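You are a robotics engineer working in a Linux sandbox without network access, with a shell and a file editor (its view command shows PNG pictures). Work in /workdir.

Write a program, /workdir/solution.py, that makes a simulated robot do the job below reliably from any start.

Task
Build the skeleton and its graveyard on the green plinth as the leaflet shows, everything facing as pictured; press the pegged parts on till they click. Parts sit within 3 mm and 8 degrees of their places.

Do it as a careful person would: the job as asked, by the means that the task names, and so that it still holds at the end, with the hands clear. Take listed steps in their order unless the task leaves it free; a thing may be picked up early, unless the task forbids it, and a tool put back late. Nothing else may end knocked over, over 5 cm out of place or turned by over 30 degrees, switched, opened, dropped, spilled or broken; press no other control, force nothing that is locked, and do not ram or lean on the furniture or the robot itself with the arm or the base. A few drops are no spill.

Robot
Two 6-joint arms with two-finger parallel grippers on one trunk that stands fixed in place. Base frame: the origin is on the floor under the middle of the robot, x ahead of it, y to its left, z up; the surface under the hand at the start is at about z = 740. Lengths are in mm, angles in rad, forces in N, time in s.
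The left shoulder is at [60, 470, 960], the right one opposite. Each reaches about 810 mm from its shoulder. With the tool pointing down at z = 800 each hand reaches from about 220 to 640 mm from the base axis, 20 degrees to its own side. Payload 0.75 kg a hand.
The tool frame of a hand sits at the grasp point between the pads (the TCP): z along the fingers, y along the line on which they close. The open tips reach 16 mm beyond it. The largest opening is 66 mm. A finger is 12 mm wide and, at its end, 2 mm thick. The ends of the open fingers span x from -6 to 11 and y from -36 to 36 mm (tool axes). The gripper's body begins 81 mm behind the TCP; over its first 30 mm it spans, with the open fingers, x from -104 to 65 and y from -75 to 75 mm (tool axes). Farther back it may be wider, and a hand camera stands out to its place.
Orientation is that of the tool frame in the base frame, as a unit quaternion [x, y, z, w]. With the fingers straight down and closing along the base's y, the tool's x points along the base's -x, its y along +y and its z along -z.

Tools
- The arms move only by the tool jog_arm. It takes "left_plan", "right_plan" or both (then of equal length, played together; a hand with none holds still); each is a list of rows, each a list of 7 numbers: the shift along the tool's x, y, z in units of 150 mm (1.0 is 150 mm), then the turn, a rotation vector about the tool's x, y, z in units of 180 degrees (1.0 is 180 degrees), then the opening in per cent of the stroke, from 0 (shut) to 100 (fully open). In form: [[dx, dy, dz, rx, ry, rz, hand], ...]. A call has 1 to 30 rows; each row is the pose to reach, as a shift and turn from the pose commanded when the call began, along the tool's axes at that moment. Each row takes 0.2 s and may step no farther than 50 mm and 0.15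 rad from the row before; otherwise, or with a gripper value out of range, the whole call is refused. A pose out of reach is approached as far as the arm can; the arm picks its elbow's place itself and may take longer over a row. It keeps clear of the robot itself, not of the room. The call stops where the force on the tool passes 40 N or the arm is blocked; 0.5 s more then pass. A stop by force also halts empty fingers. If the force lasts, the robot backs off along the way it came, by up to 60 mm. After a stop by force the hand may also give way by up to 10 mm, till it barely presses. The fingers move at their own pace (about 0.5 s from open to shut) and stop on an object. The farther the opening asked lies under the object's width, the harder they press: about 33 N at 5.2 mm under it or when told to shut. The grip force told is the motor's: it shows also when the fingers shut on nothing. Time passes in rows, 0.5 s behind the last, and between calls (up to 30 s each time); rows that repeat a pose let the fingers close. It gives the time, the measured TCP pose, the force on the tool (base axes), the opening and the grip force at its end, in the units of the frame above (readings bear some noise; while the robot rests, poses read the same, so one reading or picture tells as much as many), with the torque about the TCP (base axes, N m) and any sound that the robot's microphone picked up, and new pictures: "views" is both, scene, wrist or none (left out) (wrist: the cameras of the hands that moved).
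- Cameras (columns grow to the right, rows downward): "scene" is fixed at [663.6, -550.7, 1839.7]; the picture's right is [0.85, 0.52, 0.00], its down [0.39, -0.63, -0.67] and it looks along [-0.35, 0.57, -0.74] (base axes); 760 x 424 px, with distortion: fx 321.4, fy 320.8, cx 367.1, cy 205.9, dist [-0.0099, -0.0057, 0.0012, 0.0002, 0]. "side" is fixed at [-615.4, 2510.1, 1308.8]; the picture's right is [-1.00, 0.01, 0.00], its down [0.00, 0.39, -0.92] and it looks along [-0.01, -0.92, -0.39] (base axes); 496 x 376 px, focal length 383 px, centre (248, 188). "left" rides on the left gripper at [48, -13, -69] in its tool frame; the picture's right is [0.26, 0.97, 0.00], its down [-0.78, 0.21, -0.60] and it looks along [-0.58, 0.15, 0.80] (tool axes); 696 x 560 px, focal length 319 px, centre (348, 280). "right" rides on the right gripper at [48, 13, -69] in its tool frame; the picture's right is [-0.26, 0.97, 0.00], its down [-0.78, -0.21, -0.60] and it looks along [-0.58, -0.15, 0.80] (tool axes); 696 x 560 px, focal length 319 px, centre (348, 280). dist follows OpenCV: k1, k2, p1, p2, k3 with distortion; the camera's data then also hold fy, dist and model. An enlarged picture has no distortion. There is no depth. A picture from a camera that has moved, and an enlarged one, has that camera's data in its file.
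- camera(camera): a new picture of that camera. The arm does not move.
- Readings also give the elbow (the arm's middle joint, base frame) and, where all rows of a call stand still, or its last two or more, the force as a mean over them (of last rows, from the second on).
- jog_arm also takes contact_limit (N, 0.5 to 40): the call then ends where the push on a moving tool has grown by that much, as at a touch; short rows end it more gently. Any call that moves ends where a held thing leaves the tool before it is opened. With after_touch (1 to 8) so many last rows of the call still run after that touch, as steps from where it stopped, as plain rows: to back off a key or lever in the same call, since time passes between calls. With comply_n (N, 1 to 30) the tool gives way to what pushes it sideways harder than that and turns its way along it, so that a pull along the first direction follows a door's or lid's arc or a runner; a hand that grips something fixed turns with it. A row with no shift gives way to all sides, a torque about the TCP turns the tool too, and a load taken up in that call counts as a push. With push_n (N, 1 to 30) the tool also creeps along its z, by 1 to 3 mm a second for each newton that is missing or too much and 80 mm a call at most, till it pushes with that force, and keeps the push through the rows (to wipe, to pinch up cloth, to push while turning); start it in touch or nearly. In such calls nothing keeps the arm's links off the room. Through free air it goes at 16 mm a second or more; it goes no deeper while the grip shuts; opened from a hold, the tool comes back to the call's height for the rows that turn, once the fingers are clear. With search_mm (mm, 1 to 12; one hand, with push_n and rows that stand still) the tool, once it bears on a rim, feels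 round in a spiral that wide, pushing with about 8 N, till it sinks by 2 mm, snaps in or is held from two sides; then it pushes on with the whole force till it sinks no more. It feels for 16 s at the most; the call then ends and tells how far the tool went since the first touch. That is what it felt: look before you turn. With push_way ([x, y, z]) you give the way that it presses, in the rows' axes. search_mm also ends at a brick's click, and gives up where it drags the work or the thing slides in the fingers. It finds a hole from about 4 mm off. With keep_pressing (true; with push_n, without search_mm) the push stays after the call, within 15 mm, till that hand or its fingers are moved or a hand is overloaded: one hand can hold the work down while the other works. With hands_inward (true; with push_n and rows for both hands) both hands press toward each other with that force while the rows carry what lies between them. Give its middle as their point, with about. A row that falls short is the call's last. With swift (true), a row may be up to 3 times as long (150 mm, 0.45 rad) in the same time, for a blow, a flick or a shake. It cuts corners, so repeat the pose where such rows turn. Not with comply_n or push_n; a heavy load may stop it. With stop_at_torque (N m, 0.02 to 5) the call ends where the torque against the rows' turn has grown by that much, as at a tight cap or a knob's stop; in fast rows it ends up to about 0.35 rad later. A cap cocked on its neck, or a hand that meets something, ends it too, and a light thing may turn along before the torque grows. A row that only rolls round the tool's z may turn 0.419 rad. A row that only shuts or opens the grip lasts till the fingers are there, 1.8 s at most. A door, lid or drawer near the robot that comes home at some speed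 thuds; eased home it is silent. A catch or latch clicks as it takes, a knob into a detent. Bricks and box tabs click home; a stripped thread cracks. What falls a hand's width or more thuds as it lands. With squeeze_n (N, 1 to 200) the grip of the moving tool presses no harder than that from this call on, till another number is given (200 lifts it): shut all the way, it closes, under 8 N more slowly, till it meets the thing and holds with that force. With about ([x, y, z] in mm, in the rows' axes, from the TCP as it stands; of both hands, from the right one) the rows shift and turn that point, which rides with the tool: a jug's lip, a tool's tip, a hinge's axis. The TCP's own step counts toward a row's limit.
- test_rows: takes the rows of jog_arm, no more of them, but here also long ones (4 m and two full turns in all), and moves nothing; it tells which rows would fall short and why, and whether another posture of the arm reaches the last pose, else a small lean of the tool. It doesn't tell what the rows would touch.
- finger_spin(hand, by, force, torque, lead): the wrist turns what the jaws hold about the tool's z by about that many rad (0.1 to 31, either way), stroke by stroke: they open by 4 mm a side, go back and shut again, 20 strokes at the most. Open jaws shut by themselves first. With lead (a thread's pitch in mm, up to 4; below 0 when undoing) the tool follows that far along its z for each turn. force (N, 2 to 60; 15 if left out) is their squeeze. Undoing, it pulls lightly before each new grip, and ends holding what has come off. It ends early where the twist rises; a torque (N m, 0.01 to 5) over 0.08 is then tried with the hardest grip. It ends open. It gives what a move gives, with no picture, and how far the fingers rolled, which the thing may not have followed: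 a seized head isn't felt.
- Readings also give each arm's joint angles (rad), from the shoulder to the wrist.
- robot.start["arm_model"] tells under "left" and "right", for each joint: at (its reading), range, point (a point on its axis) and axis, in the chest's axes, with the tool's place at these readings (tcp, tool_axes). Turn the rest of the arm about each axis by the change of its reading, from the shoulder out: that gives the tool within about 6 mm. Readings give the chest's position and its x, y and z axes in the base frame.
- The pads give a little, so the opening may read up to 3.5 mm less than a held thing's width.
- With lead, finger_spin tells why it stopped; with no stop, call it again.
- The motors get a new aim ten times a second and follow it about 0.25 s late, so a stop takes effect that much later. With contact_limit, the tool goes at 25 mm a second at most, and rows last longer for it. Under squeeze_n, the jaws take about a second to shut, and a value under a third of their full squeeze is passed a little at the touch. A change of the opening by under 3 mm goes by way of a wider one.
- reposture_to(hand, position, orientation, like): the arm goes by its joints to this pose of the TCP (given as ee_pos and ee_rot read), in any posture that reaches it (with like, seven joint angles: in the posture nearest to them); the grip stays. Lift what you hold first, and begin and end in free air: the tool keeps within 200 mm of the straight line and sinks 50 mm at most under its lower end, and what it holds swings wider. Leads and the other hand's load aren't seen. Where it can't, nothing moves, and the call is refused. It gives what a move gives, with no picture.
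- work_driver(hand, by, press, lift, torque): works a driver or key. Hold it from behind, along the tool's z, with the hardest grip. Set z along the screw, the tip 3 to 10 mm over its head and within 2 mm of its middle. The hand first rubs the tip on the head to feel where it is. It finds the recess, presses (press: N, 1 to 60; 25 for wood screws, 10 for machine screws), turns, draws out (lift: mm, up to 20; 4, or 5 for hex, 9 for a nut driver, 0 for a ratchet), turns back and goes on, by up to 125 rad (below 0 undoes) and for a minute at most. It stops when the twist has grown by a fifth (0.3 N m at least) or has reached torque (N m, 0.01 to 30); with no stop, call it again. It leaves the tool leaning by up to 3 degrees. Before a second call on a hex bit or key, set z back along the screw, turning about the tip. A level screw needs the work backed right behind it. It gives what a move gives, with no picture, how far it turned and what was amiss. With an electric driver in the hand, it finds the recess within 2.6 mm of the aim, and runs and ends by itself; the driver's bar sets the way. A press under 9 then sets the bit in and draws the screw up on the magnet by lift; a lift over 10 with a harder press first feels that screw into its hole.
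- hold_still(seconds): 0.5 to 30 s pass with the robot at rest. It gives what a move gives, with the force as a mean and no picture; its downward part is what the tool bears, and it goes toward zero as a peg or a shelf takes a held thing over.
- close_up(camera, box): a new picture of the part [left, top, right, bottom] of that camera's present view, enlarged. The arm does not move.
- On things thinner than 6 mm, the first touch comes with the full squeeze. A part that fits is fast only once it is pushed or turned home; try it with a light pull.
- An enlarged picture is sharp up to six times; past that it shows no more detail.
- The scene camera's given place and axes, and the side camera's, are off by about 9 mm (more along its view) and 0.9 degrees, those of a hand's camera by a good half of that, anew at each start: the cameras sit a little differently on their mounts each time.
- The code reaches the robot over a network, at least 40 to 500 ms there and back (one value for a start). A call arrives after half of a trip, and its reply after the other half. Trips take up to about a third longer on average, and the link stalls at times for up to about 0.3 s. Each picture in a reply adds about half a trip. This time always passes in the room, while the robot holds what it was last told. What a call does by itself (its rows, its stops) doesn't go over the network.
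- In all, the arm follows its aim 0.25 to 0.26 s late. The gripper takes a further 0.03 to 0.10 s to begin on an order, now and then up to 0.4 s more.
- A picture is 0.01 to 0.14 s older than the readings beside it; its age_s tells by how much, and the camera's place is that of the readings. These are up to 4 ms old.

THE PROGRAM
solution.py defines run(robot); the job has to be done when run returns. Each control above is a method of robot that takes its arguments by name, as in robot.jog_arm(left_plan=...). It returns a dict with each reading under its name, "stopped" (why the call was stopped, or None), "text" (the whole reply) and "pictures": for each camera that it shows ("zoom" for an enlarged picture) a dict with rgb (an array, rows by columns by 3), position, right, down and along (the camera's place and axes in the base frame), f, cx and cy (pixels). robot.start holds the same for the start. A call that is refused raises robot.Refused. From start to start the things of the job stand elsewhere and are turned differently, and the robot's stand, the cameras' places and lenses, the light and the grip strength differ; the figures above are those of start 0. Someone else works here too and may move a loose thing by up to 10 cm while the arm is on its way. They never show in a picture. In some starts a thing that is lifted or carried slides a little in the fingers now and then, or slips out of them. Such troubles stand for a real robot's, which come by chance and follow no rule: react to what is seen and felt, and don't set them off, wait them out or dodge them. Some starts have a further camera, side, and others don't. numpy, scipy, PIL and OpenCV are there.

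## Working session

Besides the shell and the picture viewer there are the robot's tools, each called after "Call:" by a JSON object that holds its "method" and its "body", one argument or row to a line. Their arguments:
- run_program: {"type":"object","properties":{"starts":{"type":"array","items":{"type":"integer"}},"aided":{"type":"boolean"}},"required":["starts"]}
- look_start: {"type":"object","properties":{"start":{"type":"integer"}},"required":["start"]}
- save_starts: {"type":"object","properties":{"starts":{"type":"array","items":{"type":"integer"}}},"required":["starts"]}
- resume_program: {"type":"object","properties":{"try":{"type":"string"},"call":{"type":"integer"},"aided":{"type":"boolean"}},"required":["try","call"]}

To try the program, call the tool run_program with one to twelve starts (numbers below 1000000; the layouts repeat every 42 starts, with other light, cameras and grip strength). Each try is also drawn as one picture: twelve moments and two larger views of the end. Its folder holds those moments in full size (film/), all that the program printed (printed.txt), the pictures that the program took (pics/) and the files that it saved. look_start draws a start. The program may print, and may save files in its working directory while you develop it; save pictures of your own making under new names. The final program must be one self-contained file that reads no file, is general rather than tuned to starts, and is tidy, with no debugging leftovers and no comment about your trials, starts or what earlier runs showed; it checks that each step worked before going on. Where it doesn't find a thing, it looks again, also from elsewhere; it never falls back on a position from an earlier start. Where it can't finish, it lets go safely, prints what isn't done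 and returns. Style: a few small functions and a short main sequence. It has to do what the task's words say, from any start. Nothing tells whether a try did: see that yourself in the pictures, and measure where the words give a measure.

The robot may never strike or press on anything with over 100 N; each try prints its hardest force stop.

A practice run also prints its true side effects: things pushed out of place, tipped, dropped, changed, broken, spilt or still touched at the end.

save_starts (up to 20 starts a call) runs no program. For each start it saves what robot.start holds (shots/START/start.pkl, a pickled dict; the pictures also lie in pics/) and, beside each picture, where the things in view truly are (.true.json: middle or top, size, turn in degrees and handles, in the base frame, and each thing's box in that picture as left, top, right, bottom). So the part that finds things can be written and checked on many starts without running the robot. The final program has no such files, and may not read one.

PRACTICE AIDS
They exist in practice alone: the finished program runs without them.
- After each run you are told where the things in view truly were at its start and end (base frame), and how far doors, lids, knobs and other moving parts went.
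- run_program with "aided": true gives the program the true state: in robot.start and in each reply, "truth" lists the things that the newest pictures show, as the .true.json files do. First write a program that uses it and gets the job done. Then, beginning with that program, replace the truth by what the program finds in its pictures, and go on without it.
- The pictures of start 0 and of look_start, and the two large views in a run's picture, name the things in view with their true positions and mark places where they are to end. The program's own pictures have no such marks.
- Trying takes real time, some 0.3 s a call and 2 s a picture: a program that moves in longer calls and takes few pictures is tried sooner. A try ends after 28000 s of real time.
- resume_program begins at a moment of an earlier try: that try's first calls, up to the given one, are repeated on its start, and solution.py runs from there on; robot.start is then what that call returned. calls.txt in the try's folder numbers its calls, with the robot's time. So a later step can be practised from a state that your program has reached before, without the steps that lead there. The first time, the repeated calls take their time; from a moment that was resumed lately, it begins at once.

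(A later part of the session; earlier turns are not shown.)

```bash
cd /workdir; cat src/c_vision.py; cat src/e_survey.py
```

```text
# ---------------------------------------------------------------- pictures

def camera_pose(picture):
    T = pose(picture['position'])
    T[:3, :3] = Rotation.from_matrix(np.c_[picture['right'], picture['down'], picture['along']]).as_matrix()
    return T


class View:
    """A picture, the camera's pose in the base frame, and the pixels that the fingers leave free."""

    def __init__(self, picture, camera):
        self.picture, self.rgb, self.camera = picture, picture['rgb'], camera
        self.f, self.centre = picture['f'], np.array([picture['cx'], picture['cy']]) - 0.5
        self.image = cv2.GaussianBlur(np.sqrt(self.rgb.astype('f') / 255 + 0.01), (0, 0), 0.7)
        self.free = np.zeros(self.rgb.shape[:2], np.uint8)
        self.free[3:-3, 3:-3] = 1
        self.maps = {}

    def project(self, points):
        """Pixels of points given in the camera's frame."""
        return self.centre + self.f * points[..., :2] / np.maximum(points[..., 2:], 1)

    def pixel(self, points):
        return self.project(apply(inv(self.camera), points))

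    def ground(self, pixels, z):
        """Where the rays through the pixels meet the height z."""
        rays = np.c_[(np.reshape(pixels, (-1, 2)) - self.centre) / self.f, np.ones(np.size(pixels) // 2)]
        rays = rays @ self.camera[:3, :3].T
        return self.camera[:3, 3] + rays * (z - self.camera[2, 3]) / np.minimum(rays[:, 2:], -0.01)

    def at(self, table, pixels, *more):
        u, v = np.moveaxis(np.clip(np.rint(pixels), 0, np.array(self.free.shape[::-1]) - 1).astype(int), -1, 0)
        return table[(v, u, *more)]

    def mask(self, solids, T, margin=0):
        """The pixels that the solids (at T in the camera's frame) cover."""
        mask = np.zeros_like(self.free)
        for V in solids:
            border = cv2.convexHull(np.int32(self.project(apply(T, V))))
            cv2.fillConvexPoly(mask, border, 1)
            cv2.polylines(mask, [border], True, 1, 2 * margin + 1)
        return mask > 0

    def covered(self, things, margin=0):
        return np.any([self.mask(t.shape.solids, inv(self.camera) @ t.T, margin) for t in things], axis=0)

    def edge_map(self, spread):
        """For 8 directions, how surely an edge of that direction lies within the spread of each pixel."""
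        if spread not in self.maps:
            dx, dy = (cv2.Sobel(self.image, -1, i, 1 - i, scale=1 / 8) for i in (1, 0))
            xx, xy, yy = (dx * dx).sum(2), (dx * dy).sum(2), (dy * dy).sum(2)
            strength, angle, layers = (xx + yy) / (xx + yy + 0.015 ** 2), np.arctan2(2 * xy, xx - yy), []
            for k in range(8):
                layer = strength * np.maximum(np.cos(angle - k * np.pi / 4), 0) ** 2
                layer = cv2.GaussianBlur(cv2.dilate(layer, np.ones((spread, spread))), (0, 0), spread / 2)
                layers.append(np.where(self.free, layer, 0.2))
            self.maps[spread] = np.dstack(layers)
        return self.maps[spread]

    def nearest_edges(self, pixels, normals, reach):
        """The likeliest edge along each normal: its distance and how clear it is."""
        steps, rows = np.arange(-reach - 2, reach + 3), np.arange(len(pixels))
        line = pixels[:, None] + normals[:, None] * steps[:, None]
        aside = (normals[:, ::-1] * [1, -1])[:, None]
        colours = sum(cv2.remap(self.image, (line + k * aside).astype('f'), None, cv2.INTER_LINEAR,
                                borderMode=cv2.BORDER_REPLICATE) for k in (-1.5, 0, 1.5))
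        slope = norm(colours[:, 2:] - colours[:, :-2], axis=2) / 6
        mid = slope[:, 1:-1]
        peaks = (mid >= slope[:, :-2]) & (mid >= slope[:, 2:]) & (self.at(self.free, line[:, 2:-2]) > 0)
        j = (peaks * mid / (mid + 0.03) * np.exp(-(steps[2:-2] / reach) ** 2)).argmax(1)
        a, b, c = slope[rows, j], slope[rows, j + 1], slope[rows, j + 2]
        distance = steps[j + 2] + np.clip((a - c) / 2 / np.minimum(a - 2 * b + c, -1e-9), -0.5, 0.5)
        return distance, peaks[rows, j] * b * b / (b * b + 0.012 ** 2)


class Fit:
    """A shape's pose in the base frame, the length of its edges in view (mm), and the share of them found (score)."""

    def __init__(self, T, score=0.0, length=0.0, information=None):
        self.T, self.score, self.length, self.information = T, score, length, information
        self.evidence = length * (score - 0.3) if length else -np.inf

    def noise(self, view, floor):
        """The covariance of the pose, with what the shape's own errors add, mostly along the line of sight."""
        ray = np.r_[apply(inv(self.T), view.camera[:3, 3]), 0, 0, 0]
        return inv(self.information + np.eye(6) * 1e-4) + np.diag(np.square(floor)) + np.outer(ray, ray) * 0.012 ** 2


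def outline(view, shape, T, others=()):
    """The visible edge points of the shape at T: index, pixel, normal in the picture and length in pixels."""
    eye, seen = view.camera[:3, 3], inv(view.camera) @ T
    i, weight = shape.visible(apply(inv(T), eye))
    way = unit(apply(T, shape.middle) - eye)
    for other in others:
        if norm(np.cross(other.middle - eye, way)) < other.shape.radius + shape.radius:
            shown = ~other.shape.hides(apply(inv(other.T) @ T, shape.points[i]), apply(inv(other.T), eye), 0.5)
            i, weight = i[shown], weight[shown]
    pixels = view.project(apply(seen, shape.points[i]))
    way = view.project(apply(seen, shape.points[i] + shape.tangents[i] * shape.lengths[i, None] / 10)) - pixels + 1e-9
    return i, pixels, unit(way)[:, ::-1] * [1, -1], weight * np.minimum(10 * norm(way, axis=1), 6)


def refine(view, shape, T, spread, others=(), reaches=(8, 5, 3, 3), prior=None):
    """Moves the shape till its edges lie on those in the picture; spread says how firmly the prior holds it."""
    prior = T if prior is None else prior
    hold = np.diag(np.array(spread, float) ** -2) if np.ndim(spread) == 1 else spread
    for reach in reaches:
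        i, pixels, normals, length = outline(view, shape, T, others)
        free = view.at(view.free, pixels) > 0
        if free.sum() < 8:
            return Fit(T)
        points, pixels, normals, length = shape.points[i[free]], pixels[free], normals[free], length[free]
        distance, clear = view.nearest_edges(pixels, normals, reach)
        edges = pixels + normals * distance[:, None]
        for scale in np.maximum(0.6, reach * np.array([0.5, 0.3, 0.2, 0.15])):
            seen = inv(view.camera) @ T
            P = apply(seen, points)
            miss = ((edges - view.project(P)) * normals).sum(1)
            pull = view.f / P[:, 2:] * np.c_[normals, -(normals * P[:, :2]).sum(1) / P[:, 2]] @ seen[:3, :3]
            J = np.c_[pull, np.cross(points, pull)]
            weight = clear * length / 30 / (scale + miss ** 2 / scale) ** 2
            information = J.T @ (J * weight[:, None])
            step = np.linalg.solve(information + hold, J.T @ (weight * miss) - hold @ twist(inv(prior) @ T))
            T = nudged(T, step)
    fit = Fit(T, np.average(clear / (1 + miss ** 2), weights=length), length @ P[:, 2] / view.f, information)
    fit.dev = dict(i=i[free], tgt=edges, n=normals, w=clear * length / 6, e=miss)  # DEV
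    return fit


def grid(radius, step, axes=(X, Y)):
    line = np.arange(-round(radius / step), round(radius / step) + 1) * step
    return np.stack(np.meshgrid(*[line] * len(axes)), -1).reshape(-1, len(axes)) @ np.array(axes)


def search(view, shape, guesses, radius, spread, others=(), axes=(X, Y), keep=4, blur=3):
    """Tries each guessed pose at all shifts within the radius, refines the best few and ranks them."""
    edges, ranked = view.edge_map(blur), []
    shifts = grid(radius, blur * norm(guesses[0][:3, 3] - view.camera[:3, 3]) / view.f, axes)
    for T in guesses:
        i, _, normals, length = outline(view, shape, T, others)
        if len(i):
            some = np.searchsorted(np.cumsum(length), np.linspace(0, length.sum(), 90, endpoint=False))
            way = np.rint(np.arctan2(normals[some, 1], normals[some, 0]) * 8 / np.pi).astype(int) % 8
            scores = view.at(edges, view.pixel(apply(T, shape.points[i[some]]) + shifts[:, None]), way).mean(1)
            for _ in range(-(-keep // len(guesses))):
                best = shifts[scores.argmax()]
                ranked.append(((scores.max() - 0.2) * length.sum(), pose(best) @ T))
                scores[norm(shifts - best, axis=1) < radius / 3] = 0
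    ranked.sort(key=FIRST, reverse=True)
    fits = [refine(view, shape, T, spread, others, (3 * blur, 2 * blur, 4, 3, 3)) for _, T in ranked[:keep]]
    fits += [refine(view, shape, T, spread, others, (4, 3, 3)) for T in guesses if len(guesses) < 3]
    return sorted(fits, key=lambda fit: -fit.evidence) or [Fit(guesses[0])]


# ---------------------------------------------------------------- learning the arms' errors

FREE = (15, 15, 15, 0.1, 0.1, 0.1)


def measure_mount(arm, pictures):
    """Finds how the camera sits on the hand from the outline of the fingers, which alone stay dark in all the pictures."""
    blades = Shape(finger_solids(arm.width)[:2], step=1)
    blades.sharp[:] = False
    blades.sides[blades.points[:, 2] < -24] = 0
    view = View(dict(pictures[0], rgb=np.max([picture['rgb'] for picture in pictures], axis=0)), arm.nominal)
    fit = search(view, blades, [np.eye(4)], 26, (6, 6, 6, 0.008, 0.008, 0.008), axes=(X, Y, Z), keep=20, blur=7)[0]
    log('mount', arm.side, fit.score, twist(fit.T))
    if fit.score < 0.7:
        raise Trouble(f'the {arm.side} camera does not make out the fingers')
    noise = inv(fit.information + np.eye(6) * 1e-6) + np.diag([0.1] * 3 + [0.001] * 3) ** 2
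    arm.calibration.update(lambda x: twist(arm.calibration.mount(arm.side, x) @ fit.T), noise, gate=np.inf)


def learn_from_plinth(arm, view, fit):
    seen, cal = inv(view.camera) @ fit.T, arm.calibration
    lever = np.eye(6)
    lever[:3, 3:] = np.cross(np.eye(3), inv(seen)[:3, 3])
    noise = inv(fit.information + np.eye(6) * 1e-6) + lever @ np.diag([0.6] * 3 + [0.002] * 3) ** 2 @ lever.T
    ok = cal.update(lambda x: twist(inv(cal.camera(arm.side, view.q, arm.nominal, x) @ seen) @ cal.plinth(x)), noise)
    view.camera = cal.camera(arm.side, view.q, arm.nominal)
    fit.T = view.camera @ seen
    return ok


def tool_looking_at(arm, target, distance, way, roll, row=-0.45):
    """A tool pose whose camera sees the target above the fingers, along that way."""
    ray = unit(apply(arm.nominal, [0, row, 1]) - arm.nominal[:3, 3])
    R = swing(-Z, way) @ pose(turn=Z * roll) @ DOWN @ swing(ray, Z)
    return pose(target - R[:3, :3] @ (ray * distance + arm.nominal[:3, 3])) @ R


def slanted(azimuth, slope):
    return np.array([np.cos(azimuth) * np.sin(slope), np.sin(azimuth) * np.sin(slope), -np.cos(slope)])


def aloft(T, floor):
    """Whether all of the hand is above the floor, before the leaflet and off the robot's deck."""
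    x, y, z = apply(T, hand_points(OPEN)).T
    return z.min() > floor and (x - 0.55 * (z - TABLE)).max() < 555 and T[0, 3] > 215 and x.min() > 120


def viewpoints(arm, target, distances, slopes, floor):
    """All tried tool poses within reach that look at the target and stay above the floor."""
    away = np.arctan2(*(target - SHOULDER[arm.side])[1::-1])
    poses = [tool_looking_at(arm, target, d, slanted(away + a, s), away + r) for d in distances for s in rad(slopes)
             for a in rad(np.arange(0, 360, 30)) for r in rad(np.arange(-120, 121, 40))]
    return [T for T in poses if slack(arm.side, T) > 0.15 and aloft(T, floor)]


def frame(view, points, margin=12.0):
    """A box of the picture that holds the points."""
    pixels, size = view.pixel(points), np.array(view.free.shape[::-1])
    half = min(1, max(1 / 6, ((np.ptp(pixels, axis=0) + 2 * margin) / size).max())) * size / 2
    middle = np.clip((pixels.min(0) + pixels.max(0)) / 2, half, size - half)
    return np.r_[middle - half, middle + half]


def close_look(arm, points, margin=12.0):
    return arm.look(frame(arm.sight, points, margin))


def gauge(arm, guesses, radius, view):
    """Learns from the plinth as it shows in the view; tells whether it was found."""
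    guesses = [pose(s * (T[:3, 3] - view.camera[:3, 3])) @ T for T in guesses for s in (0, -0.06, 0.06, -0.12, 0.12)]
    fit = search(view, PLINTH, guesses, radius, FREE, keep=12, blur=6)[0]
    if fit.score > 0.6 and not arm.calibration.P[40:].any():
        arm.calibration.expect_plinth(fit.T)
    ok = fit.score > 0.6 and learn_from_plinth(arm, view, fit)
    log('gauge', arm.side, fit.score, ok, getattr(arm.calibration, 'surprise', 0), twist(fit.T) * D)
    return ok


def calibrate(arm, around):
    """Learns the arm's errors from looking at the plinth in postures that differ as much as they can."""
    cal, been, good = arm.calibration, [], 0
    poses = viewpoints(arm, np.r_[around, TABLE + 20], (250, 330, 430), (10, 25, 40, 55), 870)
    postures = np.array([joints(arm.side, T) for T in poses])
    while good < 7 and len(been) < 14:
        if good:
            merit = norm((postures[:, None] - been) * [3, 2, 1.5, 1.5, 1.5, 0.5], axis=2).min(1)
        else:
            merit = np.array([T[2, 3] / 100 - 4 * T[2, 2] for T in poses]) - abs(postures[:, 5])
        arm.travel(poses.pop(merit.argmax()))
        been, postures = been + [arm.q], np.delete(postures, merit.argmax(), axis=0)
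        if good:
            guesses = [cal.plinth() @ pose(turn=Z * a) for a in rad([-4, 0, 4])]
            good += gauge(arm, guesses, 30, close_look(arm, apply(cal.plinth(), PLINTH.corners), 30))
        else:
            view = arm.look()
            good += gauge(arm, Part('plinth').turned(flat(*(green_patch(view)[1] or around), TABLE)), 45, view)
    if good < 6:
        raise Trouble(f'the {arm.side} camera does not make out the plinth')
```

```bash
cd /workdir; cat src/d_arm.py
```

```text
# ---------------------------------------------------------------- the arms

UPPER_ARM, FOREARM, HAND = 305.9, 300.0, 199.7
SHOULDER = {'left': np.array([60, 470, 960.0]), 'right': np.array([60, -470, 960.0])}
FLANGE = pose(X * HAND, Y * np.pi / 2)
STIFFNESS = np.array([43, 265, 227, 10.4, 37.1, 10.4]) * 1000  # N mm / rad
DEAD_BAND = rad([0.29, 0.78, 0.5, 0.15, 0.12, 0.35])
SAG = rad([0, -1.15, -0.58, 0, 0.1, 0])
LEAST_MOVE = np.array([0.6, 1.2, 1.5, 2, 1, 3]) / 1000
OPEN = 66.0
PAD = np.array([3, 0, 9.0])


def joint_frames(side, q):
    steps = zip((SHOULDER[side], 0 * X, UPPER_ARM * X, FOREARM * X, 0 * X, 0 * X), (Z, Y, Y, X, Y, X), q)
    T, frames = np.eye(4), []
    for shift, axis, angle in steps:
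        T = T @ pose(shift, axis * angle)
        frames.append((T[:3, 3], T[:3, :3] @ axis))
    return frames, T @ FLANGE


def forward(side, q):
    return joint_frames(side, q)[1]


def joints(side, T):
    """The joint angles for a tool pose, elbow up; beyond reach, those of the stretched arm."""
    d = T[:3, 3] - HAND * T[:3, 2] - SHOULDER[side]
    span, waist, rise = norm(d), np.arctan2(d[1], d[0]), np.arctan2(d[2], norm(d[:2]))
    up = rise + np.arccos(min(1, (span ** 2 + UPPER_ARM ** 2 - FOREARM ** 2) / (2 * span * UPPER_ARM)))
    fore = rise - np.arccos(min(1, (span ** 2 - UPPER_ARM ** 2 + FOREARM ** 2) / (2 * span * FOREARM)))
    M = (pose(turn=Y * fore) @ pose(turn=-Z * waist) @ T @ inv(FLANGE))[:3, :3]
    return np.array([waist, -up, up - fore, np.arctan2(M[1, 0], -M[2, 0]), np.arccos(np.clip(M[0, 0], -1, 1)),
                     np.arctan2(M[0, 1], M[0, 2])])


def stride(side, a, b, shift, turn):
    """How many steps of that size the tool needs between two postures."""
    poses = [forward(side, a + (b - a) * s) for s in np.linspace(0, 1, 2 if abs(b - a).max() < 0.2 else 9)]
    steps = np.array([twist(inv(P) @ Q) for P, Q in zip(poses, poses[1:])])
    return len(steps) * max(norm(steps[:, :3], axis=1).max() / shift, norm(steps[:, 3:], axis=1).max() / turn)


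def eased(steps):
    """Shares of a way of so many steps that start and end gently."""
    share = np.cumsum([0.5] + [1.0] * int(np.ceil(steps - 1)) + [0.5, 0.25, 0.1])
    return share / share[-1]


class Filter:
    """A Kalman filter whose state starts at zero."""

    def __init__(self, spread):
        self.x, self.P = np.zeros(len(spread)), np.diag(np.square(spread))

    def update(self, miss, noise, gate=40):
        """Corrects the state so that miss(state) gets small; refuses what does not fit the rest."""
        x = self.x
        for _ in range(3):
            r = miss(x)
            H = np.array([(miss(x + 1e-5 * e) - r) / 1e-5 for e in np.eye(len(x))]).T
            r = r + H @ (self.x - x)
            S = H @ self.P @ H.T + noise
            gain = self.P @ H.T @ inv(S)
            x = self.x - gain @ r
        self.surprise = r @ inv(S) @ r
        if self.surprise < gate:
            self.x, self.P = x, self.P - gain @ S @ gain.T
        return self.surprise < gate


class Calibration(Filter):
    """The joints' errors, the cameras' mounts, and the place of the plinth that serves as a gauge."""

    first = {'left': 0, 'right': 20}

    def __init__(self):
        self.forget()

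    def forget(self):
        arm = np.r_[rad([2, 2, 2, 3, 3, 3]), rad([1, 0.5, 0.5, 0.7, 0.7, 0.3]), rad([0.7, 0.5]), [7] * 3, [0.008] * 3]
        super().__init__(np.r_[arm, arm, 0, 0, 0])

    def errors(self, side, q, x=None):
        """True joint angles less those read: offsets, errors of scale, and sag."""
        e = (self.x if x is None else x)[self.first[side]:]
        middle = np.array([-0.8 * np.sign(SHOULDER[side][1]), -0.9, 1.2, 0, 1.3, 0])
        reach = np.cos(q[1]) + np.cos(q[1] + q[2]) - 1.5
        return e[:6] + e[6:12] * (q - middle) + np.r_[0, e[12:14] * reach, 0, 0, 0]

    def mount(self, side, x=None):
        e = (self.x if x is None else x)[self.first[side] + 14:]
        return pose(e[:3], e[3:6])

    def camera(self, side, q, nominal, x=None):
        return forward(side, q + self.errors(side, q, x)) @ self.mount(side, x) @ nominal

    def plinth(self, x=None):
        e = (self.x if x is None else x)[40:]
        return flat(e[0], e[1], TABLE, e[2])

    def expect_plinth(self, T):
        self.x[40:], self.P[40:, 40:] = (T[0, 3], T[1, 3], heading(T)), np.diag([40, 40, 0.2]) ** 2


def finger_solids(width):
    blade = np.array([[x, y, z] for z, xs, ys in ((16, (-2.0, 7.9), (0, 1.1)), (-38, (-22.7, 17.8), (5.85, 27.6)))
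                      for x in xs for y in ys])
    root = np.r_[blade[4:], [[-29, 8, -58], [-29, 31, -58]], ring(11, 7, (20, -54))[:, [0, 2, 1]],
                 ring(11, 31, (20, -54))[:, [0, 2, 1]]]
    return [(V + Y * width / 2) * [1, s, 1] for V in (blade, root) for s in (1, -1)]


BODY = [box(169, 156, -160, -81, (-19.5, 0)), box(46, 70, -81, -52, (52, 0)), box(70, 70, -235, -160)]
BODY_POINTS = np.r_[Shape(BODY, step=25).points, grid(72, 24) + [-19.5, 0, -81], [[52, 0, -52]]]
WAKE = Shape([box(169, 156, -230, -81, (-19.5, 0)), BODY[1]], step=500)
FINGER_POINTS = Shape(finger_solids(0)[::2], step=5).points


def finger_points(width):
    finger = FINGER_POINTS + Y * width / 2
    return np.r_[finger, finger * [1, -1, 1]]


def hand_points(width):
    """Points all over the fingers and the body of the hand, in the tool's frame."""
    return np.r_[finger_points(width), BODY_POINTS]


def hand(T, width):
    return Thing(Shape(finger_solids(width) + BODY, step=50), T)


def links(side, T):
    """Points round the upper arm, and round the forearm, at this tool pose."""
    frames = joint_frames(side, joints(side, T))[0]
    return [(np.linspace(frames[k][0], frames[k + 1][0], 8)[:, None] + box(64, 64, -32, 32)).reshape(-1, 3) for k in (1, 2)]


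def slack(side, T):
    """How far the nearest joint stays from its limit at this tool pose."""
    q = joints(side, T)
    return min(q[2] - 0.35, q[1] + 1.95, 2 * (-0.15 - q[1]), 1.6 - abs(q[3]), q[4] - 0.25, 2.2 - q[4], 3.05 - abs(q[5]))


class Arm:
    """One arm with its hand and camera. To the part that it holds it is the base."""
    stack = []

    def __init__(self, robot, side, table):
        self.robot, self.side, self.table, self.calibration = robot, side, table, table.calibration
        self.outward = np.sign(SHOULDER[side][1])
        self.home = flat(330, 400 * self.outward, 1030) @ DOWN
        self.read(robot.start)
        self.command, self.bias, self.band, self.unsure = self.q + SAG, SAG, DEAD_BAND, True
        self.opening, self.clicked = OPEN, False
        self.held = self.grasp = self.origin = self.goal = None
        self.nominal = inv(forward(side, self.q)) @ camera_pose(robot.start['pictures'][side])
        self.blank = View(robot.start['pictures'][side], None)

    def read(self, reply):
        T = pose(reply[self.side + '_ee_pos'])
        T[:3, :3] = Rotation.from_quat(reply[self.side + '_ee_rot']).as_matrix()
        self.reply, self.q = reply, joints(self.side, T)
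        self.width, self.force = reply[self.side + '_width'], np.array(reply[self.side + '_contact_force'])

    @property
    def tool(self):
        """Where the tool truly is."""
        return self.truly(self.q)

    T = tool

    @property
    def points(self):
        """The hand and what it holds, in the tool's frame."""
        points = hand_points(self.opening or self.width)
        return np.r_[points, apply(self.held.place, self.held.shape.some)] if self.held else points

    @property
    def emptied(self):
        """Whether the fingers have shut where there should be a part between them."""
        return self.held and self.width < self.grasp.width / 2 - 1

    @property
    def other(self):
        return self.table.arms[self is self.table.arms[0]]

    def limb(self, T):
        """Points on the arm, the hand and its load at this tool pose."""
        return np.concatenate([apply(T, self.points), *links(self.side, T)])

    def body(self, T):
        """The arm and the hand at this tool pose, as things."""
        return [hand(T, (self.opening or self.width) + 4), Thing(Shape(links(self.side, T), step=200), np.eye(4))]

    def truly(self, q):
        return forward(self.side, q + self.calibration.errors(self.side, q))

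    def aim(self, T):
        """The joint readings at which the tool truly is at T."""
        q = joints(self.side, T)
        return q - self.calibration.errors(self.side, q - self.calibration.errors(self.side, q))

    def rows(self, commands):
        back, steps = inv(forward(self.side, self.command)), [np.zeros(6)]
        for q in commands:
            step = twist(back @ forward(self.side, q))
            if norm(step[3:] - steps[-1][3:]) > np.pi:
                step[3:] -= 2 * np.pi * unit(step[3:])
            steps.append(step)
        return {self.side + '_plan': [[*(step / np.repeat([150, np.pi], 3)).tolist(), 100 * self.opening / OPEN]
                                      for step in steps[1:]]}

    def allows(self, path):
        """Whether the robot would let the arm go through these joint readings."""
        some = np.linspace(0, len(path) - 1, min(len(path), 30)).round().astype(int)
        text = self.robot.test_rows(**self.rows([path[i] + SAG for i in some]))['text']
        if 'would fall short' in text: log('   refused', text.split('(')[1][:70])  # DEV
        return 'would fall short' not in text

    def play(self, commands, **options):
        """Plays joint commands as rows."""
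        commands = [a + (b - a) * s for a, b in zip([self.command] + commands, commands)
                    for s in np.linspace(0, 1, max(1, int(np.ceil(stride(self.side, a, b, 47, 0.14)))) + 1)[1:]]
        for k in range(0, len(commands), 30):
            self.read(self.robot.jog_arm(**self.rows(commands[k:k + 30]), **options))
            self.command = commands[k:k + 30][-1]
            self.clicked |= 'snap' in self.reply['text']
            if 'heard' in self.reply['text']: log('    ', said(self.reply).split(']', 1)[-1])  # DEV
            if self.reply['stopped'] or 'out of reach' in self.reply['text']:
                log('STOP', self.reply['stopped'], self.q, self.force, said(self.reply))
                self.command, self.bias, self.unsure = self.q + (0 if self.reply['stopped'] else SAG), SAG, True
                raise Trouble(self.reply['stopped'] or 'the arm could not get there')
            if self.emptied:
                raise Trouble(f'the {self.held.name} slipped out')

    def settle(self):
        """After a stop the commanded pose is not known; this sets it anew, in free air."""
        T = forward(self.side, self.q + SAG)
        self.read(self.robot.reposture_to(hand=self.side, position=T[:3, 3].tolist(),
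                                          orientation=Rotation.from_matrix(T[:3, :3]).as_quat().tolist()))
        self.command, self.bias, self.unsure = joints(self.side, T), SAG, False

    def follow(self, path, free=True):
        """Goes through joint readings, leading each moving joint by its friction; in free air it learns the sag."""
        steps = np.diff([self.q, *path], axis=0)
        moving, lead, commands = abs(steps).sum(0) > LEAST_MOVE, np.zeros(6), []
        for q, step in zip(path, steps):
            lead = np.where(moving & (abs(step) > 1e-4), np.sign(step), lead)
            commands.append(q + self.bias + lead * self.band)
        self.play([np.where(moving, q, self.command) for q in commands + commands[-1:] * 2 + [path[-1] + self.bias]])
        if free:
            short = moving * (path[-1] - self.q)
            self.bias = (self.bias + 0.35 * short).clip(SAG - 0.025, SAG + 0.025)
            self.band = (self.band + 0.2 * short * lead).clip(0.7 * DEAD_BAND, 1.3 * DEAD_BAND)
            if abs(path[-1] - self.q).max() > 0.05:
                log('HELD BACK', path[-1] - self.q, said(self.reply))
                raise Trouble('something held the arm back')

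    def levers(self, point):
        """How a point in the hand moves with each joint."""
        return np.transpose([np.cross(axis, point - origin) for origin, axis in joint_frames(self.side, self.q)[0]])

    def nudge(self, point, shift, which, free=True):
        """Shifts a point in the hand a little by as few joints as will do, since each sticks and slips."""
        step = np.zeros(6)
        step[which] = np.linalg.solve(self.levers(point)[:len(which), which], shift[:len(which)])
        self.follow([self.q + step * s for s in eased(norm(shift) / 2.5)[:-1]] + [self.q + step], free)

    def ramp(self, command):
        self.play([self.command + (command - self.command) * s for s in (0.3, 0.55, 0.75, 0.9, 1, 1)])

    def push(self, point, force):
        """Leads the springy joints by as much as exerts that force at the point."""
        lead = force @ self.levers(point) / STIFFNESS
        self.ramp(self.q + self.bias + lead + self.band * np.tanh(2 * lead / self.band))

    def line(self, start, end, pace):
        """Joint readings on the straight way between two tool poses."""
        turn = twist(inv(start) @ end)[3:]
        shift = end[:3, 3] - start[:3, 3]
        steps = eased(max(norm(shift) / pace, norm(turn) / min(0.1, pace / 100)))
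        return [self.aim(pose(shift * s) @ start @ pose(turn=turn * s)) for s in steps]

    def move(self, T, within=None, pace=30.0, at=PAD, free=True):
        """Goes straight to T, and corrects till the point at (in the tool's frame) is within so many mm."""
        self.follow(self.line(self.tool, T, pace), free)
        for _ in range(4):
            if within and norm(apply(self.tool, at) - apply(T, at)) > within:
                self.follow([self.aim(T)])

    def above(self, T, floor):
        """T raised till the hand and its load are above the floor, and drawn in as far as the reach asks."""
        T = raised(T, max(0, floor - apply(T, self.points)[:, 2].min()))
        while joints(self.side, T)[2] < 0.4:
            T = pose(2 * unit((SHOULDER[self.side] - T[:3, 3] + HAND * T[:3, 2]) * [1, 1, 0])) @ T
        return T

    def routes(self, T):
        """Joint readings that go up, across clear of all things, and down to T, clear of the other arm; the lowest first."""
        start, things, other = self.tool, self.table.others(self.held) + self.table.leaflets, self.other.body(self.other.tool)
        berth = min(25, gap(self.limb(start), other) - 3, gap(self.limb(T), other) - 3)
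        for floor in TABLE + np.arange(110, 350, 20):
            up, over = self.above(start, floor), self.above(T, floor)
            a, b = self.aim(up), self.aim(over)
            across = [a + (b - a) * s for s in eased(stride(self.side, a, b, 40, 0.12))]
            swept = np.concatenate([apply(self.truly(q), self.points) for q in across])
            if swept[:, 2].min() > TABLE + 95 and gap(swept, things, 16) > 15:
                rise, sink = (self.line(P, Q, 25) if abs(P - Q).max() > 0.1 else [] for P, Q in ((start, up), (over, T)))
                if gap(np.concatenate([self.limb(self.truly(q)) for q in rise + across + sink]), other) > max(5, berth):
                    yield rise + across + sink

    def way(self, T, margin=0):
        """A route to T that the robot allows, with a margin toward itself, if there is one."""
        end = self.aim(pose(-(X + Z) * margin) @ T)
        return next((route for route in islice(self.routes(T), 0, 5, 2) if self.allows(route + [end])), None)

    def travel(self, T):
        if self.unsure:
            self.follow(self.line(self.tool, self.above(self.tool, TABLE + 120), 20), free=False)
            self.settle()
        path = self.way(T)
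        if not path:
            raise Trouble('there is no free way for the arm')
        self.follow(path)

    def grip(self, opening, **options):
        self.opening = opening
        self.play([self.command] * 3, **options)

    def listen(self):
        """Takes in what has been heard since the last move."""
        self.play([self.command])

    @property
    def sight(self):
        """The camera's present view, without a picture."""
        view = copy(self.blank)
        view.camera = self.calibration.camera(self.side, self.q, self.nominal)
        return view

    def look(self, box=None):
        if box is None:
            picture = self.robot.camera(camera=self.side)['pictures'][self.side]
        else:
            picture = self.robot.close_up(camera=self.side, box=[int(b) for b in box])['pictures']['zoom']
        return self.view(picture)

    def view(self, picture):
        q = joints(self.side, camera_pose(picture) @ inv(self.nominal))
        view = View(picture, self.calibration.camera(self.side, q, self.nominal))
        view.q = q
        view.free[view.mask(finger_solids(self.width), inv(self.calibration.mount(self.side) @ self.nominal), 4)] = 0
        return view
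```

```bash
cd /workdir; cat src/f_plan.py
```

```text
# ---------------------------------------------------------------- choosing arm, grasp and place

ACROSS, ALONG, ROUND = (0, 180), (90, 270), range(0, 360, 15)


def pinch(point, ways, width, cost=0, slope=0):
    """Poses of the pads round a point of a part, for each way to close (0: along y), with the width there and a cost."""
    return [(pose(point, Y * rad(slope)) @ pose(turn=Z * rad(way)) @ DOWN, width, cost) for way in ways]


GRIPS = dict(
    plinth=pinch((0, 19, 40), ACROSS, 46),
    fence=pinch((0, 0, 24), ACROSS, 6),
    cross=pinch((0, 0, 45), ACROSS, 8),
    gravestone=pinch((0, 0, 38), ACROSS, 8),
    candle=pinch((0, 0, 24), ROUND, 12),
    pumpkin=pinch((0, 0, 14), ROUND[::3], 33),
    raven=pinch((-1, 0, 17), ACROSS, 15),
    pelvis=pinch((0, 0, 13), ACROSS, 18) + pinch((0, 0, 17), ALONG, 52, 2),
    leg=pinch((1, 0, 10.3), ACROSS, 8),
    arm=pinch((1, 0, 10.3), ACROSS, 8),
    backbone=pinch((0, 0, 22), ROUND, 20),
    ribcage=pinch((0, 0, 29), ACROSS, 33) + pinch((0, 0, 52), ACROSS + ALONG, 8, 4),
    skull=pinch((0, 0, 39), ALONG, 39),
    hat=pinch((0, 0, 18), ROUND, 26))
SPARE_GRIPS = dict(  # for parts that have fallen over or stand in a tight place
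    fence=pinch((0, 0, 2.5), ALONG, 48, 3) + pinch((0, 0, -5.5), ALONG, 23.4, 2) + pinch((0, 0, 2.5), ACROSS, 6, 2),
    cross=pinch((0, 0, 19), ALONG, 10.7, 2) + pinch((0, 0, 19), ACROSS, 8, 2),
    gravestone=pinch((0, 0, 12), ALONG, 38, 2) + pinch((0, 0, 12), ACROSS, 8, 2),
    candle=pinch((0, 0, 0), ROUND, 12, 2),
    pumpkin=pinch((0, 0, 10), ROUND[1::3], 33, 3) + pinch((0, 0, 10), ROUND[2::3], 33, 3),
    raven=pinch((-6.9, 0, 28.9), (0, 25, 50, 130, 155, 180, 205, 230, 310, 335), 11, 4) + pinch((0, 0, 3), ROUND, 16, 3),
    pelvis=pinch((0, 0, 7), ACROSS, 18, 2) + [grip for x in (18.4, -18.4) for grip in
                                              pinch((x, 0, 21), ACROSS, 9.5, 4) + pinch((x, 0, 25), (50, 130, 230, 310), 11, 6)],
    leg=pinch((38.6, 0, -15), ACROSS + ALONG, 7.3, 2, -7) + pinch((21, 0, 7.6), ACROSS + ALONG, 8, 2, 84),
    arm=pinch((15, 0, -16), ACROSS + ALONG, 7, 2, -6) + pinch((31, 0, -25), ACROSS + ALONG, 6.3, 2, 72),
    backbone=pinch((0, 0, 3.6), ROUND, 20, 2),
    ribcage=pinch((0, 0, 20), ALONG, 45.6, 2) + pinch((0, 0, 5), ROUND, 19, 3),
    skull=[grip for slope in (18, -18, 50, -50) for grip in pinch((0, 0, 40.5), ALONG, 39, 1, slope)]
    + pinch((0, 0, 40), (70, 110, 250, 290), 40, 3) + pinch((0, 0, 40), ACROSS, 49, 5) + pinch((0, 0, 66.5), ROUND[::2], 9.2, 5),
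    hat=pinch((0, 0, 1.2), ROUND, 37.6, 3))
TOPS = dict(plinth=(13, TOMB), tray=(12,), rack=(40,))  # the heights at which the large things can bear a fallen part
DECK = Thing(Shape([box(400, 1400, -100, 100)], step=500), flat(-32, 0, TABLE))
NEIGHBOURS = Shape([box(600, 600, 0, 85)], step=500)  # room kept for what stands beside the mat
LEAFLETS = Shape([np.r_[rim(500, width, -100, (195 + back, 0)), rim(225, width, 400, (332 + back, 0))]  # and for what leans behind it
                  for width, back in ((640, 8), (2000, 46))], step=500)

Grasp = namedtuple('Grasp', 'T width opening cost')  # T is the tool's pose in the part's frame
Hold = namedtuple('Hold', 'cost arm grasp T')  # an arm that can hold a part at the pose T


def tilted(grips, tilts):
    return [Grasp(P @ pose(turn=Y * tilt) @ pose(-PAD), width, min(OPEN, width + 13), cost)
            for P, width, cost in grips for tilt in rad(tilts)]


def seat_grasps(part):
    """The grasps with which the part can be put in its seat."""
    return tilted(GRIPS[part.name], range(-45, 46, 5))


def table_grasps(part):
    """The grasps from whichever side of the part is up, no deeper than what it rests on lets the fingers go."""
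    floor, found = part.corners[:, 2].min(), []
    for grip in GRIPS[part.name] + SPARE_GRIPS.get(part.name, []):
        shut = hand(np.eye(4), grip[1] + 3)
        for grasp in tilted([grip], range(0, 360, 5)):
            T = part.T @ grasp.T
            lift = max(0, floor + 1.5 - apply(T, finger_points(grasp.opening))[:, 2].min()) if T[2, 2] < -0.65 else np.inf
            if lift < 8:
                T = inv(part.T) @ pose(lift * (Z - T[2, 1] * T[:3, 1]) / (1 - T[2, 1] ** 2)) @ T
                if gap(apply(inv(T), part.shape.some), [shut], 2) > 0:
                    found.append(grasp._replace(T=T, cost=grasp.cost + lift / 2))
    return found


def strain(arm, T):
    """A cost that grows as the hand leans, and toward the limits of the arm's reach."""
    left = slack(arm.side, T) if T[2, 2] < -0.45 else 0
    return np.inf if left < 0.02 else 12 * max(0, 0.3 - left) + 80 * max(0, 0.08 - left) + 3.6 * np.arccos(min(1, -T[2, 2]))


def approach(T, opening):
    """Points on the fingers as they come in to the tool pose T, and on the body of the hand there."""
    return np.concatenate([apply(T @ pose(-Z * back), finger_points(opening)) for back in (0, 20, 45)]), apply(T, BODY_POINTS)


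def room(points, things):
    """How far the points stay from the things and the table."""
    return min(points[:, 2].min() - TABLE, gap(points, things, 12))


def elbow_room(T, things):
    """How far the things stay from the body of the hand at the tool pose T, and on its way there."""
    return gap(np.concatenate([apply(thing.T, thing.shape.some) for thing in things]), [Thing(WAKE, T)])


class Table:
    """The things on the table, and the two arms that work there."""

    def __init__(self, robot):
        self.calibration, self.views, self.mat, self.leaflets, self.neighbours = Calibration(), [], None, [], []
        self.arms, self.things = [Arm(robot, side, self) for side in SHOULDER], []
        self.lost, self.ferried, self.tried, self.shunned, self.setbacks = [], [], [], [], 0

    def lay_out(self, mat):
        low, high = self.mat = mat
        self.leaflets = [Thing(LEAFLETS, flat(high[0], (low[1] + high[1]) / 2, TABLE))]
        self.neighbours = [Thing(NEIGHBOURS, flat(low[0] + 300, y, TABLE)) for y in (low[1] - 355, high[1] + 360)]

    def named(self, name):
        return [thing for thing in self.things if thing.name == name]

    def others(self, *parts):
        return [thing for thing in self.things if thing not in parts]

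    def borne_by(self, part):
        """The part and all that sits on it."""
        return [thing for thing in self.things if part in thing.stack]

    def floor(self, points, part):
        """The height of what the part would lie on under each of the points."""
        heights = np.full(len(points), TABLE)
        for thing in self.others(part):
            for top in TOPS.get(thing.name, ()):
                under = points * [1, 1, 0] + Z * (TABLE + top - 3)
                heights[thing.shape.distance(apply(inv(thing.T), under)) < -2.5] = TABLE + top
        return heights

    def crowding(self, arm, T, opening, things):
        """A cost that grows as the hand, on its way to T, comes near to anything."""
        fingers, body = approach(T, opening)
        least = min(room(fingers, things), room(body, things) - 5, elbow_room(T, things) - 4,
                    gap(apply(forward(arm.side, arm.aim(T) + SAG), hand_points(opening)) + Z * 22, [DECK]) - 12)
        risk = (5 - gap(body, self.neighbours + self.leaflets, 5)) / 3 + (5 - gap(fingers, self.leaflets, 5)) / 6
        return np.inf if least < 1 else max(0, 7 - least) ** 2 / 8 + risk + 4 * sum(apart(T, old, 100) < 25 for old in self.shunned)

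    def plan(self, part, grasps, goals, limit=np.inf):
        """The cheapest arm, grasp and goal for taking the part to one of the goals (pose, cost); None if there is none."""
        self.park(*self.arms)
        things, queue, numbers, refused = self.others(*self.borne_by(part)), [], count(), 0
        for arm, grasp in product(self.arms, grasps):
            heappush(queue, (grasp.cost + strain(arm, part.T @ grasp.T), next(numbers), 0, arm, grasp, None))
        while queue and queue[0][0] < limit and refused < 25:
            cost, _, stage, arm, grasp, goal = heappop(queue)
            if stage == 0:
                cost += self.crowding(arm, part.T @ grasp.T, grasp.opening, things)
                later = [(cost + more + strain(arm, T @ grasp.T), T) for T, more in goals if cost + more < limit]
            elif stage == 1:
                later = [(cost + self.crowding(arm, goal @ grasp.T, min(OPEN, grasp.width + 8), things), goal)]
            elif arm.way(part.T @ grasp.T, margin=5) and arm.way(goal @ grasp.T, margin=5):
                log('  plan', part.name, arm.side, 'cost', cost, 'lean', *[np.degrees(np.arccos(min(1, -(T @ grasp.T)[2, 2]))) for T in (part.T, goal)], 'w', grasp.width, 'from', part.T[:2, 3], 'goal', twist(goal) * D)
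                return arm, grasp, goal
            else:
                later, refused = [], refused + 1
            for cost, goal in later:
                heappush(queue, (cost, next(numbers), stage + 1, arm, grasp, goal))

    def holds(self, part, grasps, poses):
        """All ways to hold the part at one of the poses."""
        for arm, grasp, T in product(self.arms, grasps, poses):
            cost = grasp.cost + strain(arm, T @ grasp.T)
            cost += self.crowding(arm, T @ grasp.T, grasp.opening, self.others(part)) if cost < np.inf else 0
            if cost < np.inf:
                yield Hold(cost, arm, grasp, T)

    def meeting(self, part, giver, taker):
        """A pose of the part in the air at which both holds are easy, each hand on its own side; None if there is none."""
        a, b = giver.grasp.T[:3, 2], taker.grasp.T[:3, 2]
        side, up, level = unit(b - a) * giver.arm.outward, -unit(a + b), np.eye(4)
        level[:3, :3] = np.cross(side, up), side, up
        ranked, things = [], [*self.others(part), *self.leaflets, *self.neighbours, DECK]
        for x, y, z, yaw, pitch in product((350, 440), (0, 160, -160), (150, 210, 290), rad([0, 30, -30]), rad([0, -25, -50])):
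            T = flat(x, y, TABLE + z, yaw) @ pose(turn=Y * pitch) @ level @ pose(-part.shape.middle)
            tools = [(giver.arm, T @ giver.grasp.T), (taker.arm, T @ taker.grasp.T), (taker.arm, T @ taker.grasp.T @ pose(-Z * 65))]
            ranked.append((min(0.4, *[slack(arm.side, tool) for arm, tool in tools]) - z / 2000, T, tools))
        for merit, T, tools in sorted(ranked, key=FIRST, reverse=True)[:40]:
            points = np.concatenate([apply(tool, hand_points(OPEN)) for _, tool in tools])
            if merit > 0.02 and room(points - Z * 25, things) > 11 and gap(points, things) > 25:
                return T

    def plan_handover(self, part, givers, goals):
        """One of the givers' holds, one of the other hand that takes the part to a goal, and where the two meet; or None."""
        takers, pairs = list(self.holds(part, seat_grasps(part), goals)), []
        for giver in givers:
            facing = [(giver.grasp.T[:3, 2] @ taker.grasp.T[:3, 2], taker) for taker in takers if taker.arm is not giver.arm]
            pairs += sorted([(giver.cost + taker.cost + 8 * cosine, giver, taker) for cosine, taker in facing if -0.8 < cosine < -0.15],
                            key=FIRST)[:10]
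        for _, giver, taker in sorted(pairs, key=FIRST):
            fingers, body = approach(taker.grasp.T, taker.grasp.opening)
            giving = [hand(giver.grasp.T, giver.grasp.opening)]
            T = self.meeting(part, giver, taker) if gap(fingers, giving) > 4 and gap(body, giving) > 20 else None
            if T is not None and all(hold.arm.way(P @ hold.grasp.T, margin=5) for hold in (giver, taker) for P in (hold.T, T)):
                log('  handover', part.name, giver.arm.side, giver.cost, taker.cost, 'w', giver.grasp.width, 'angle', np.degrees(np.arccos(giver.grasp.T[:3, 2] @ taker.grasp.T[:3, 2])), 'at', apply(T, part.shape.middle))
                return giver, taker, T

    def spots(self, part, attitude, reserved=(), near=None):
        """Goals in that attitude on free places of the mat, with a cost for being cramped, hard to reach or far away."""
        (low, high), laid = self.mat, part.shape.laid(attitude, Z * TABLE)
        radius = norm(apply(laid, part.shape.corners)[:, :2], axis=1).max()
        places = np.mgrid[low[0] + radius:high[0] - radius:12, low[1] + radius:high[1] - radius:12].reshape(2, -1).T
        free = np.min([thing.shape.distance(apply(inv(thing.T), np.c_[places, np.full(len(places), TABLE + z)]))
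                       for thing in [*self.others(part), *reserved] for z in (8, 30)], axis=0) - radius
        reach = cdist(places, [shoulder[:2] for shoulder in SHOULDER.values()]).min(1)
        cost = ((40 - free).clip(0) + (reach - 560).clip(0) + (275 - places[:, 0]).clip(0)) / 8
        cost, goals = np.where(free < 10, np.inf, cost + norm(places - (near or part.T[:2, 3]), axis=1) / 150), []
        while len(goals) < 100 and cost.min() < np.inf:
            best = places[cost.argmin()]
            goals += [(flat(*best, 0, yaw) @ laid, cost.min()) for yaw in rad(np.arange(0, 360, 45))]
            cost[norm(places - best, axis=1) < 40] = np.inf
        return goals

    def free_goal(self, arm):
        """The best free place for what the arm holds, in the attitude in which it was picked up."""
        def cost(spot):
            T = spot[0] @ inv(arm.held.place)
            return spot[1] + strain(arm, T) + self.crowding(arm, T, arm.grasp.opening, self.others(arm.held))
        return min([(arm.origin, 5), *self.spots(arm.held, arm.origin)], key=cost)[0]

    def park(self, *arms):
        """Takes the hands aside, first one that has a free way."""
        away = [arm for arm in arms if norm(arm.tool[:3, 3] - arm.home[:3, 3]) > 50]
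        for arm in sorted(away, key=lambda arm: len(away) > 1 and not arm.way(arm.home)):
            arm.travel(arm.home)
```

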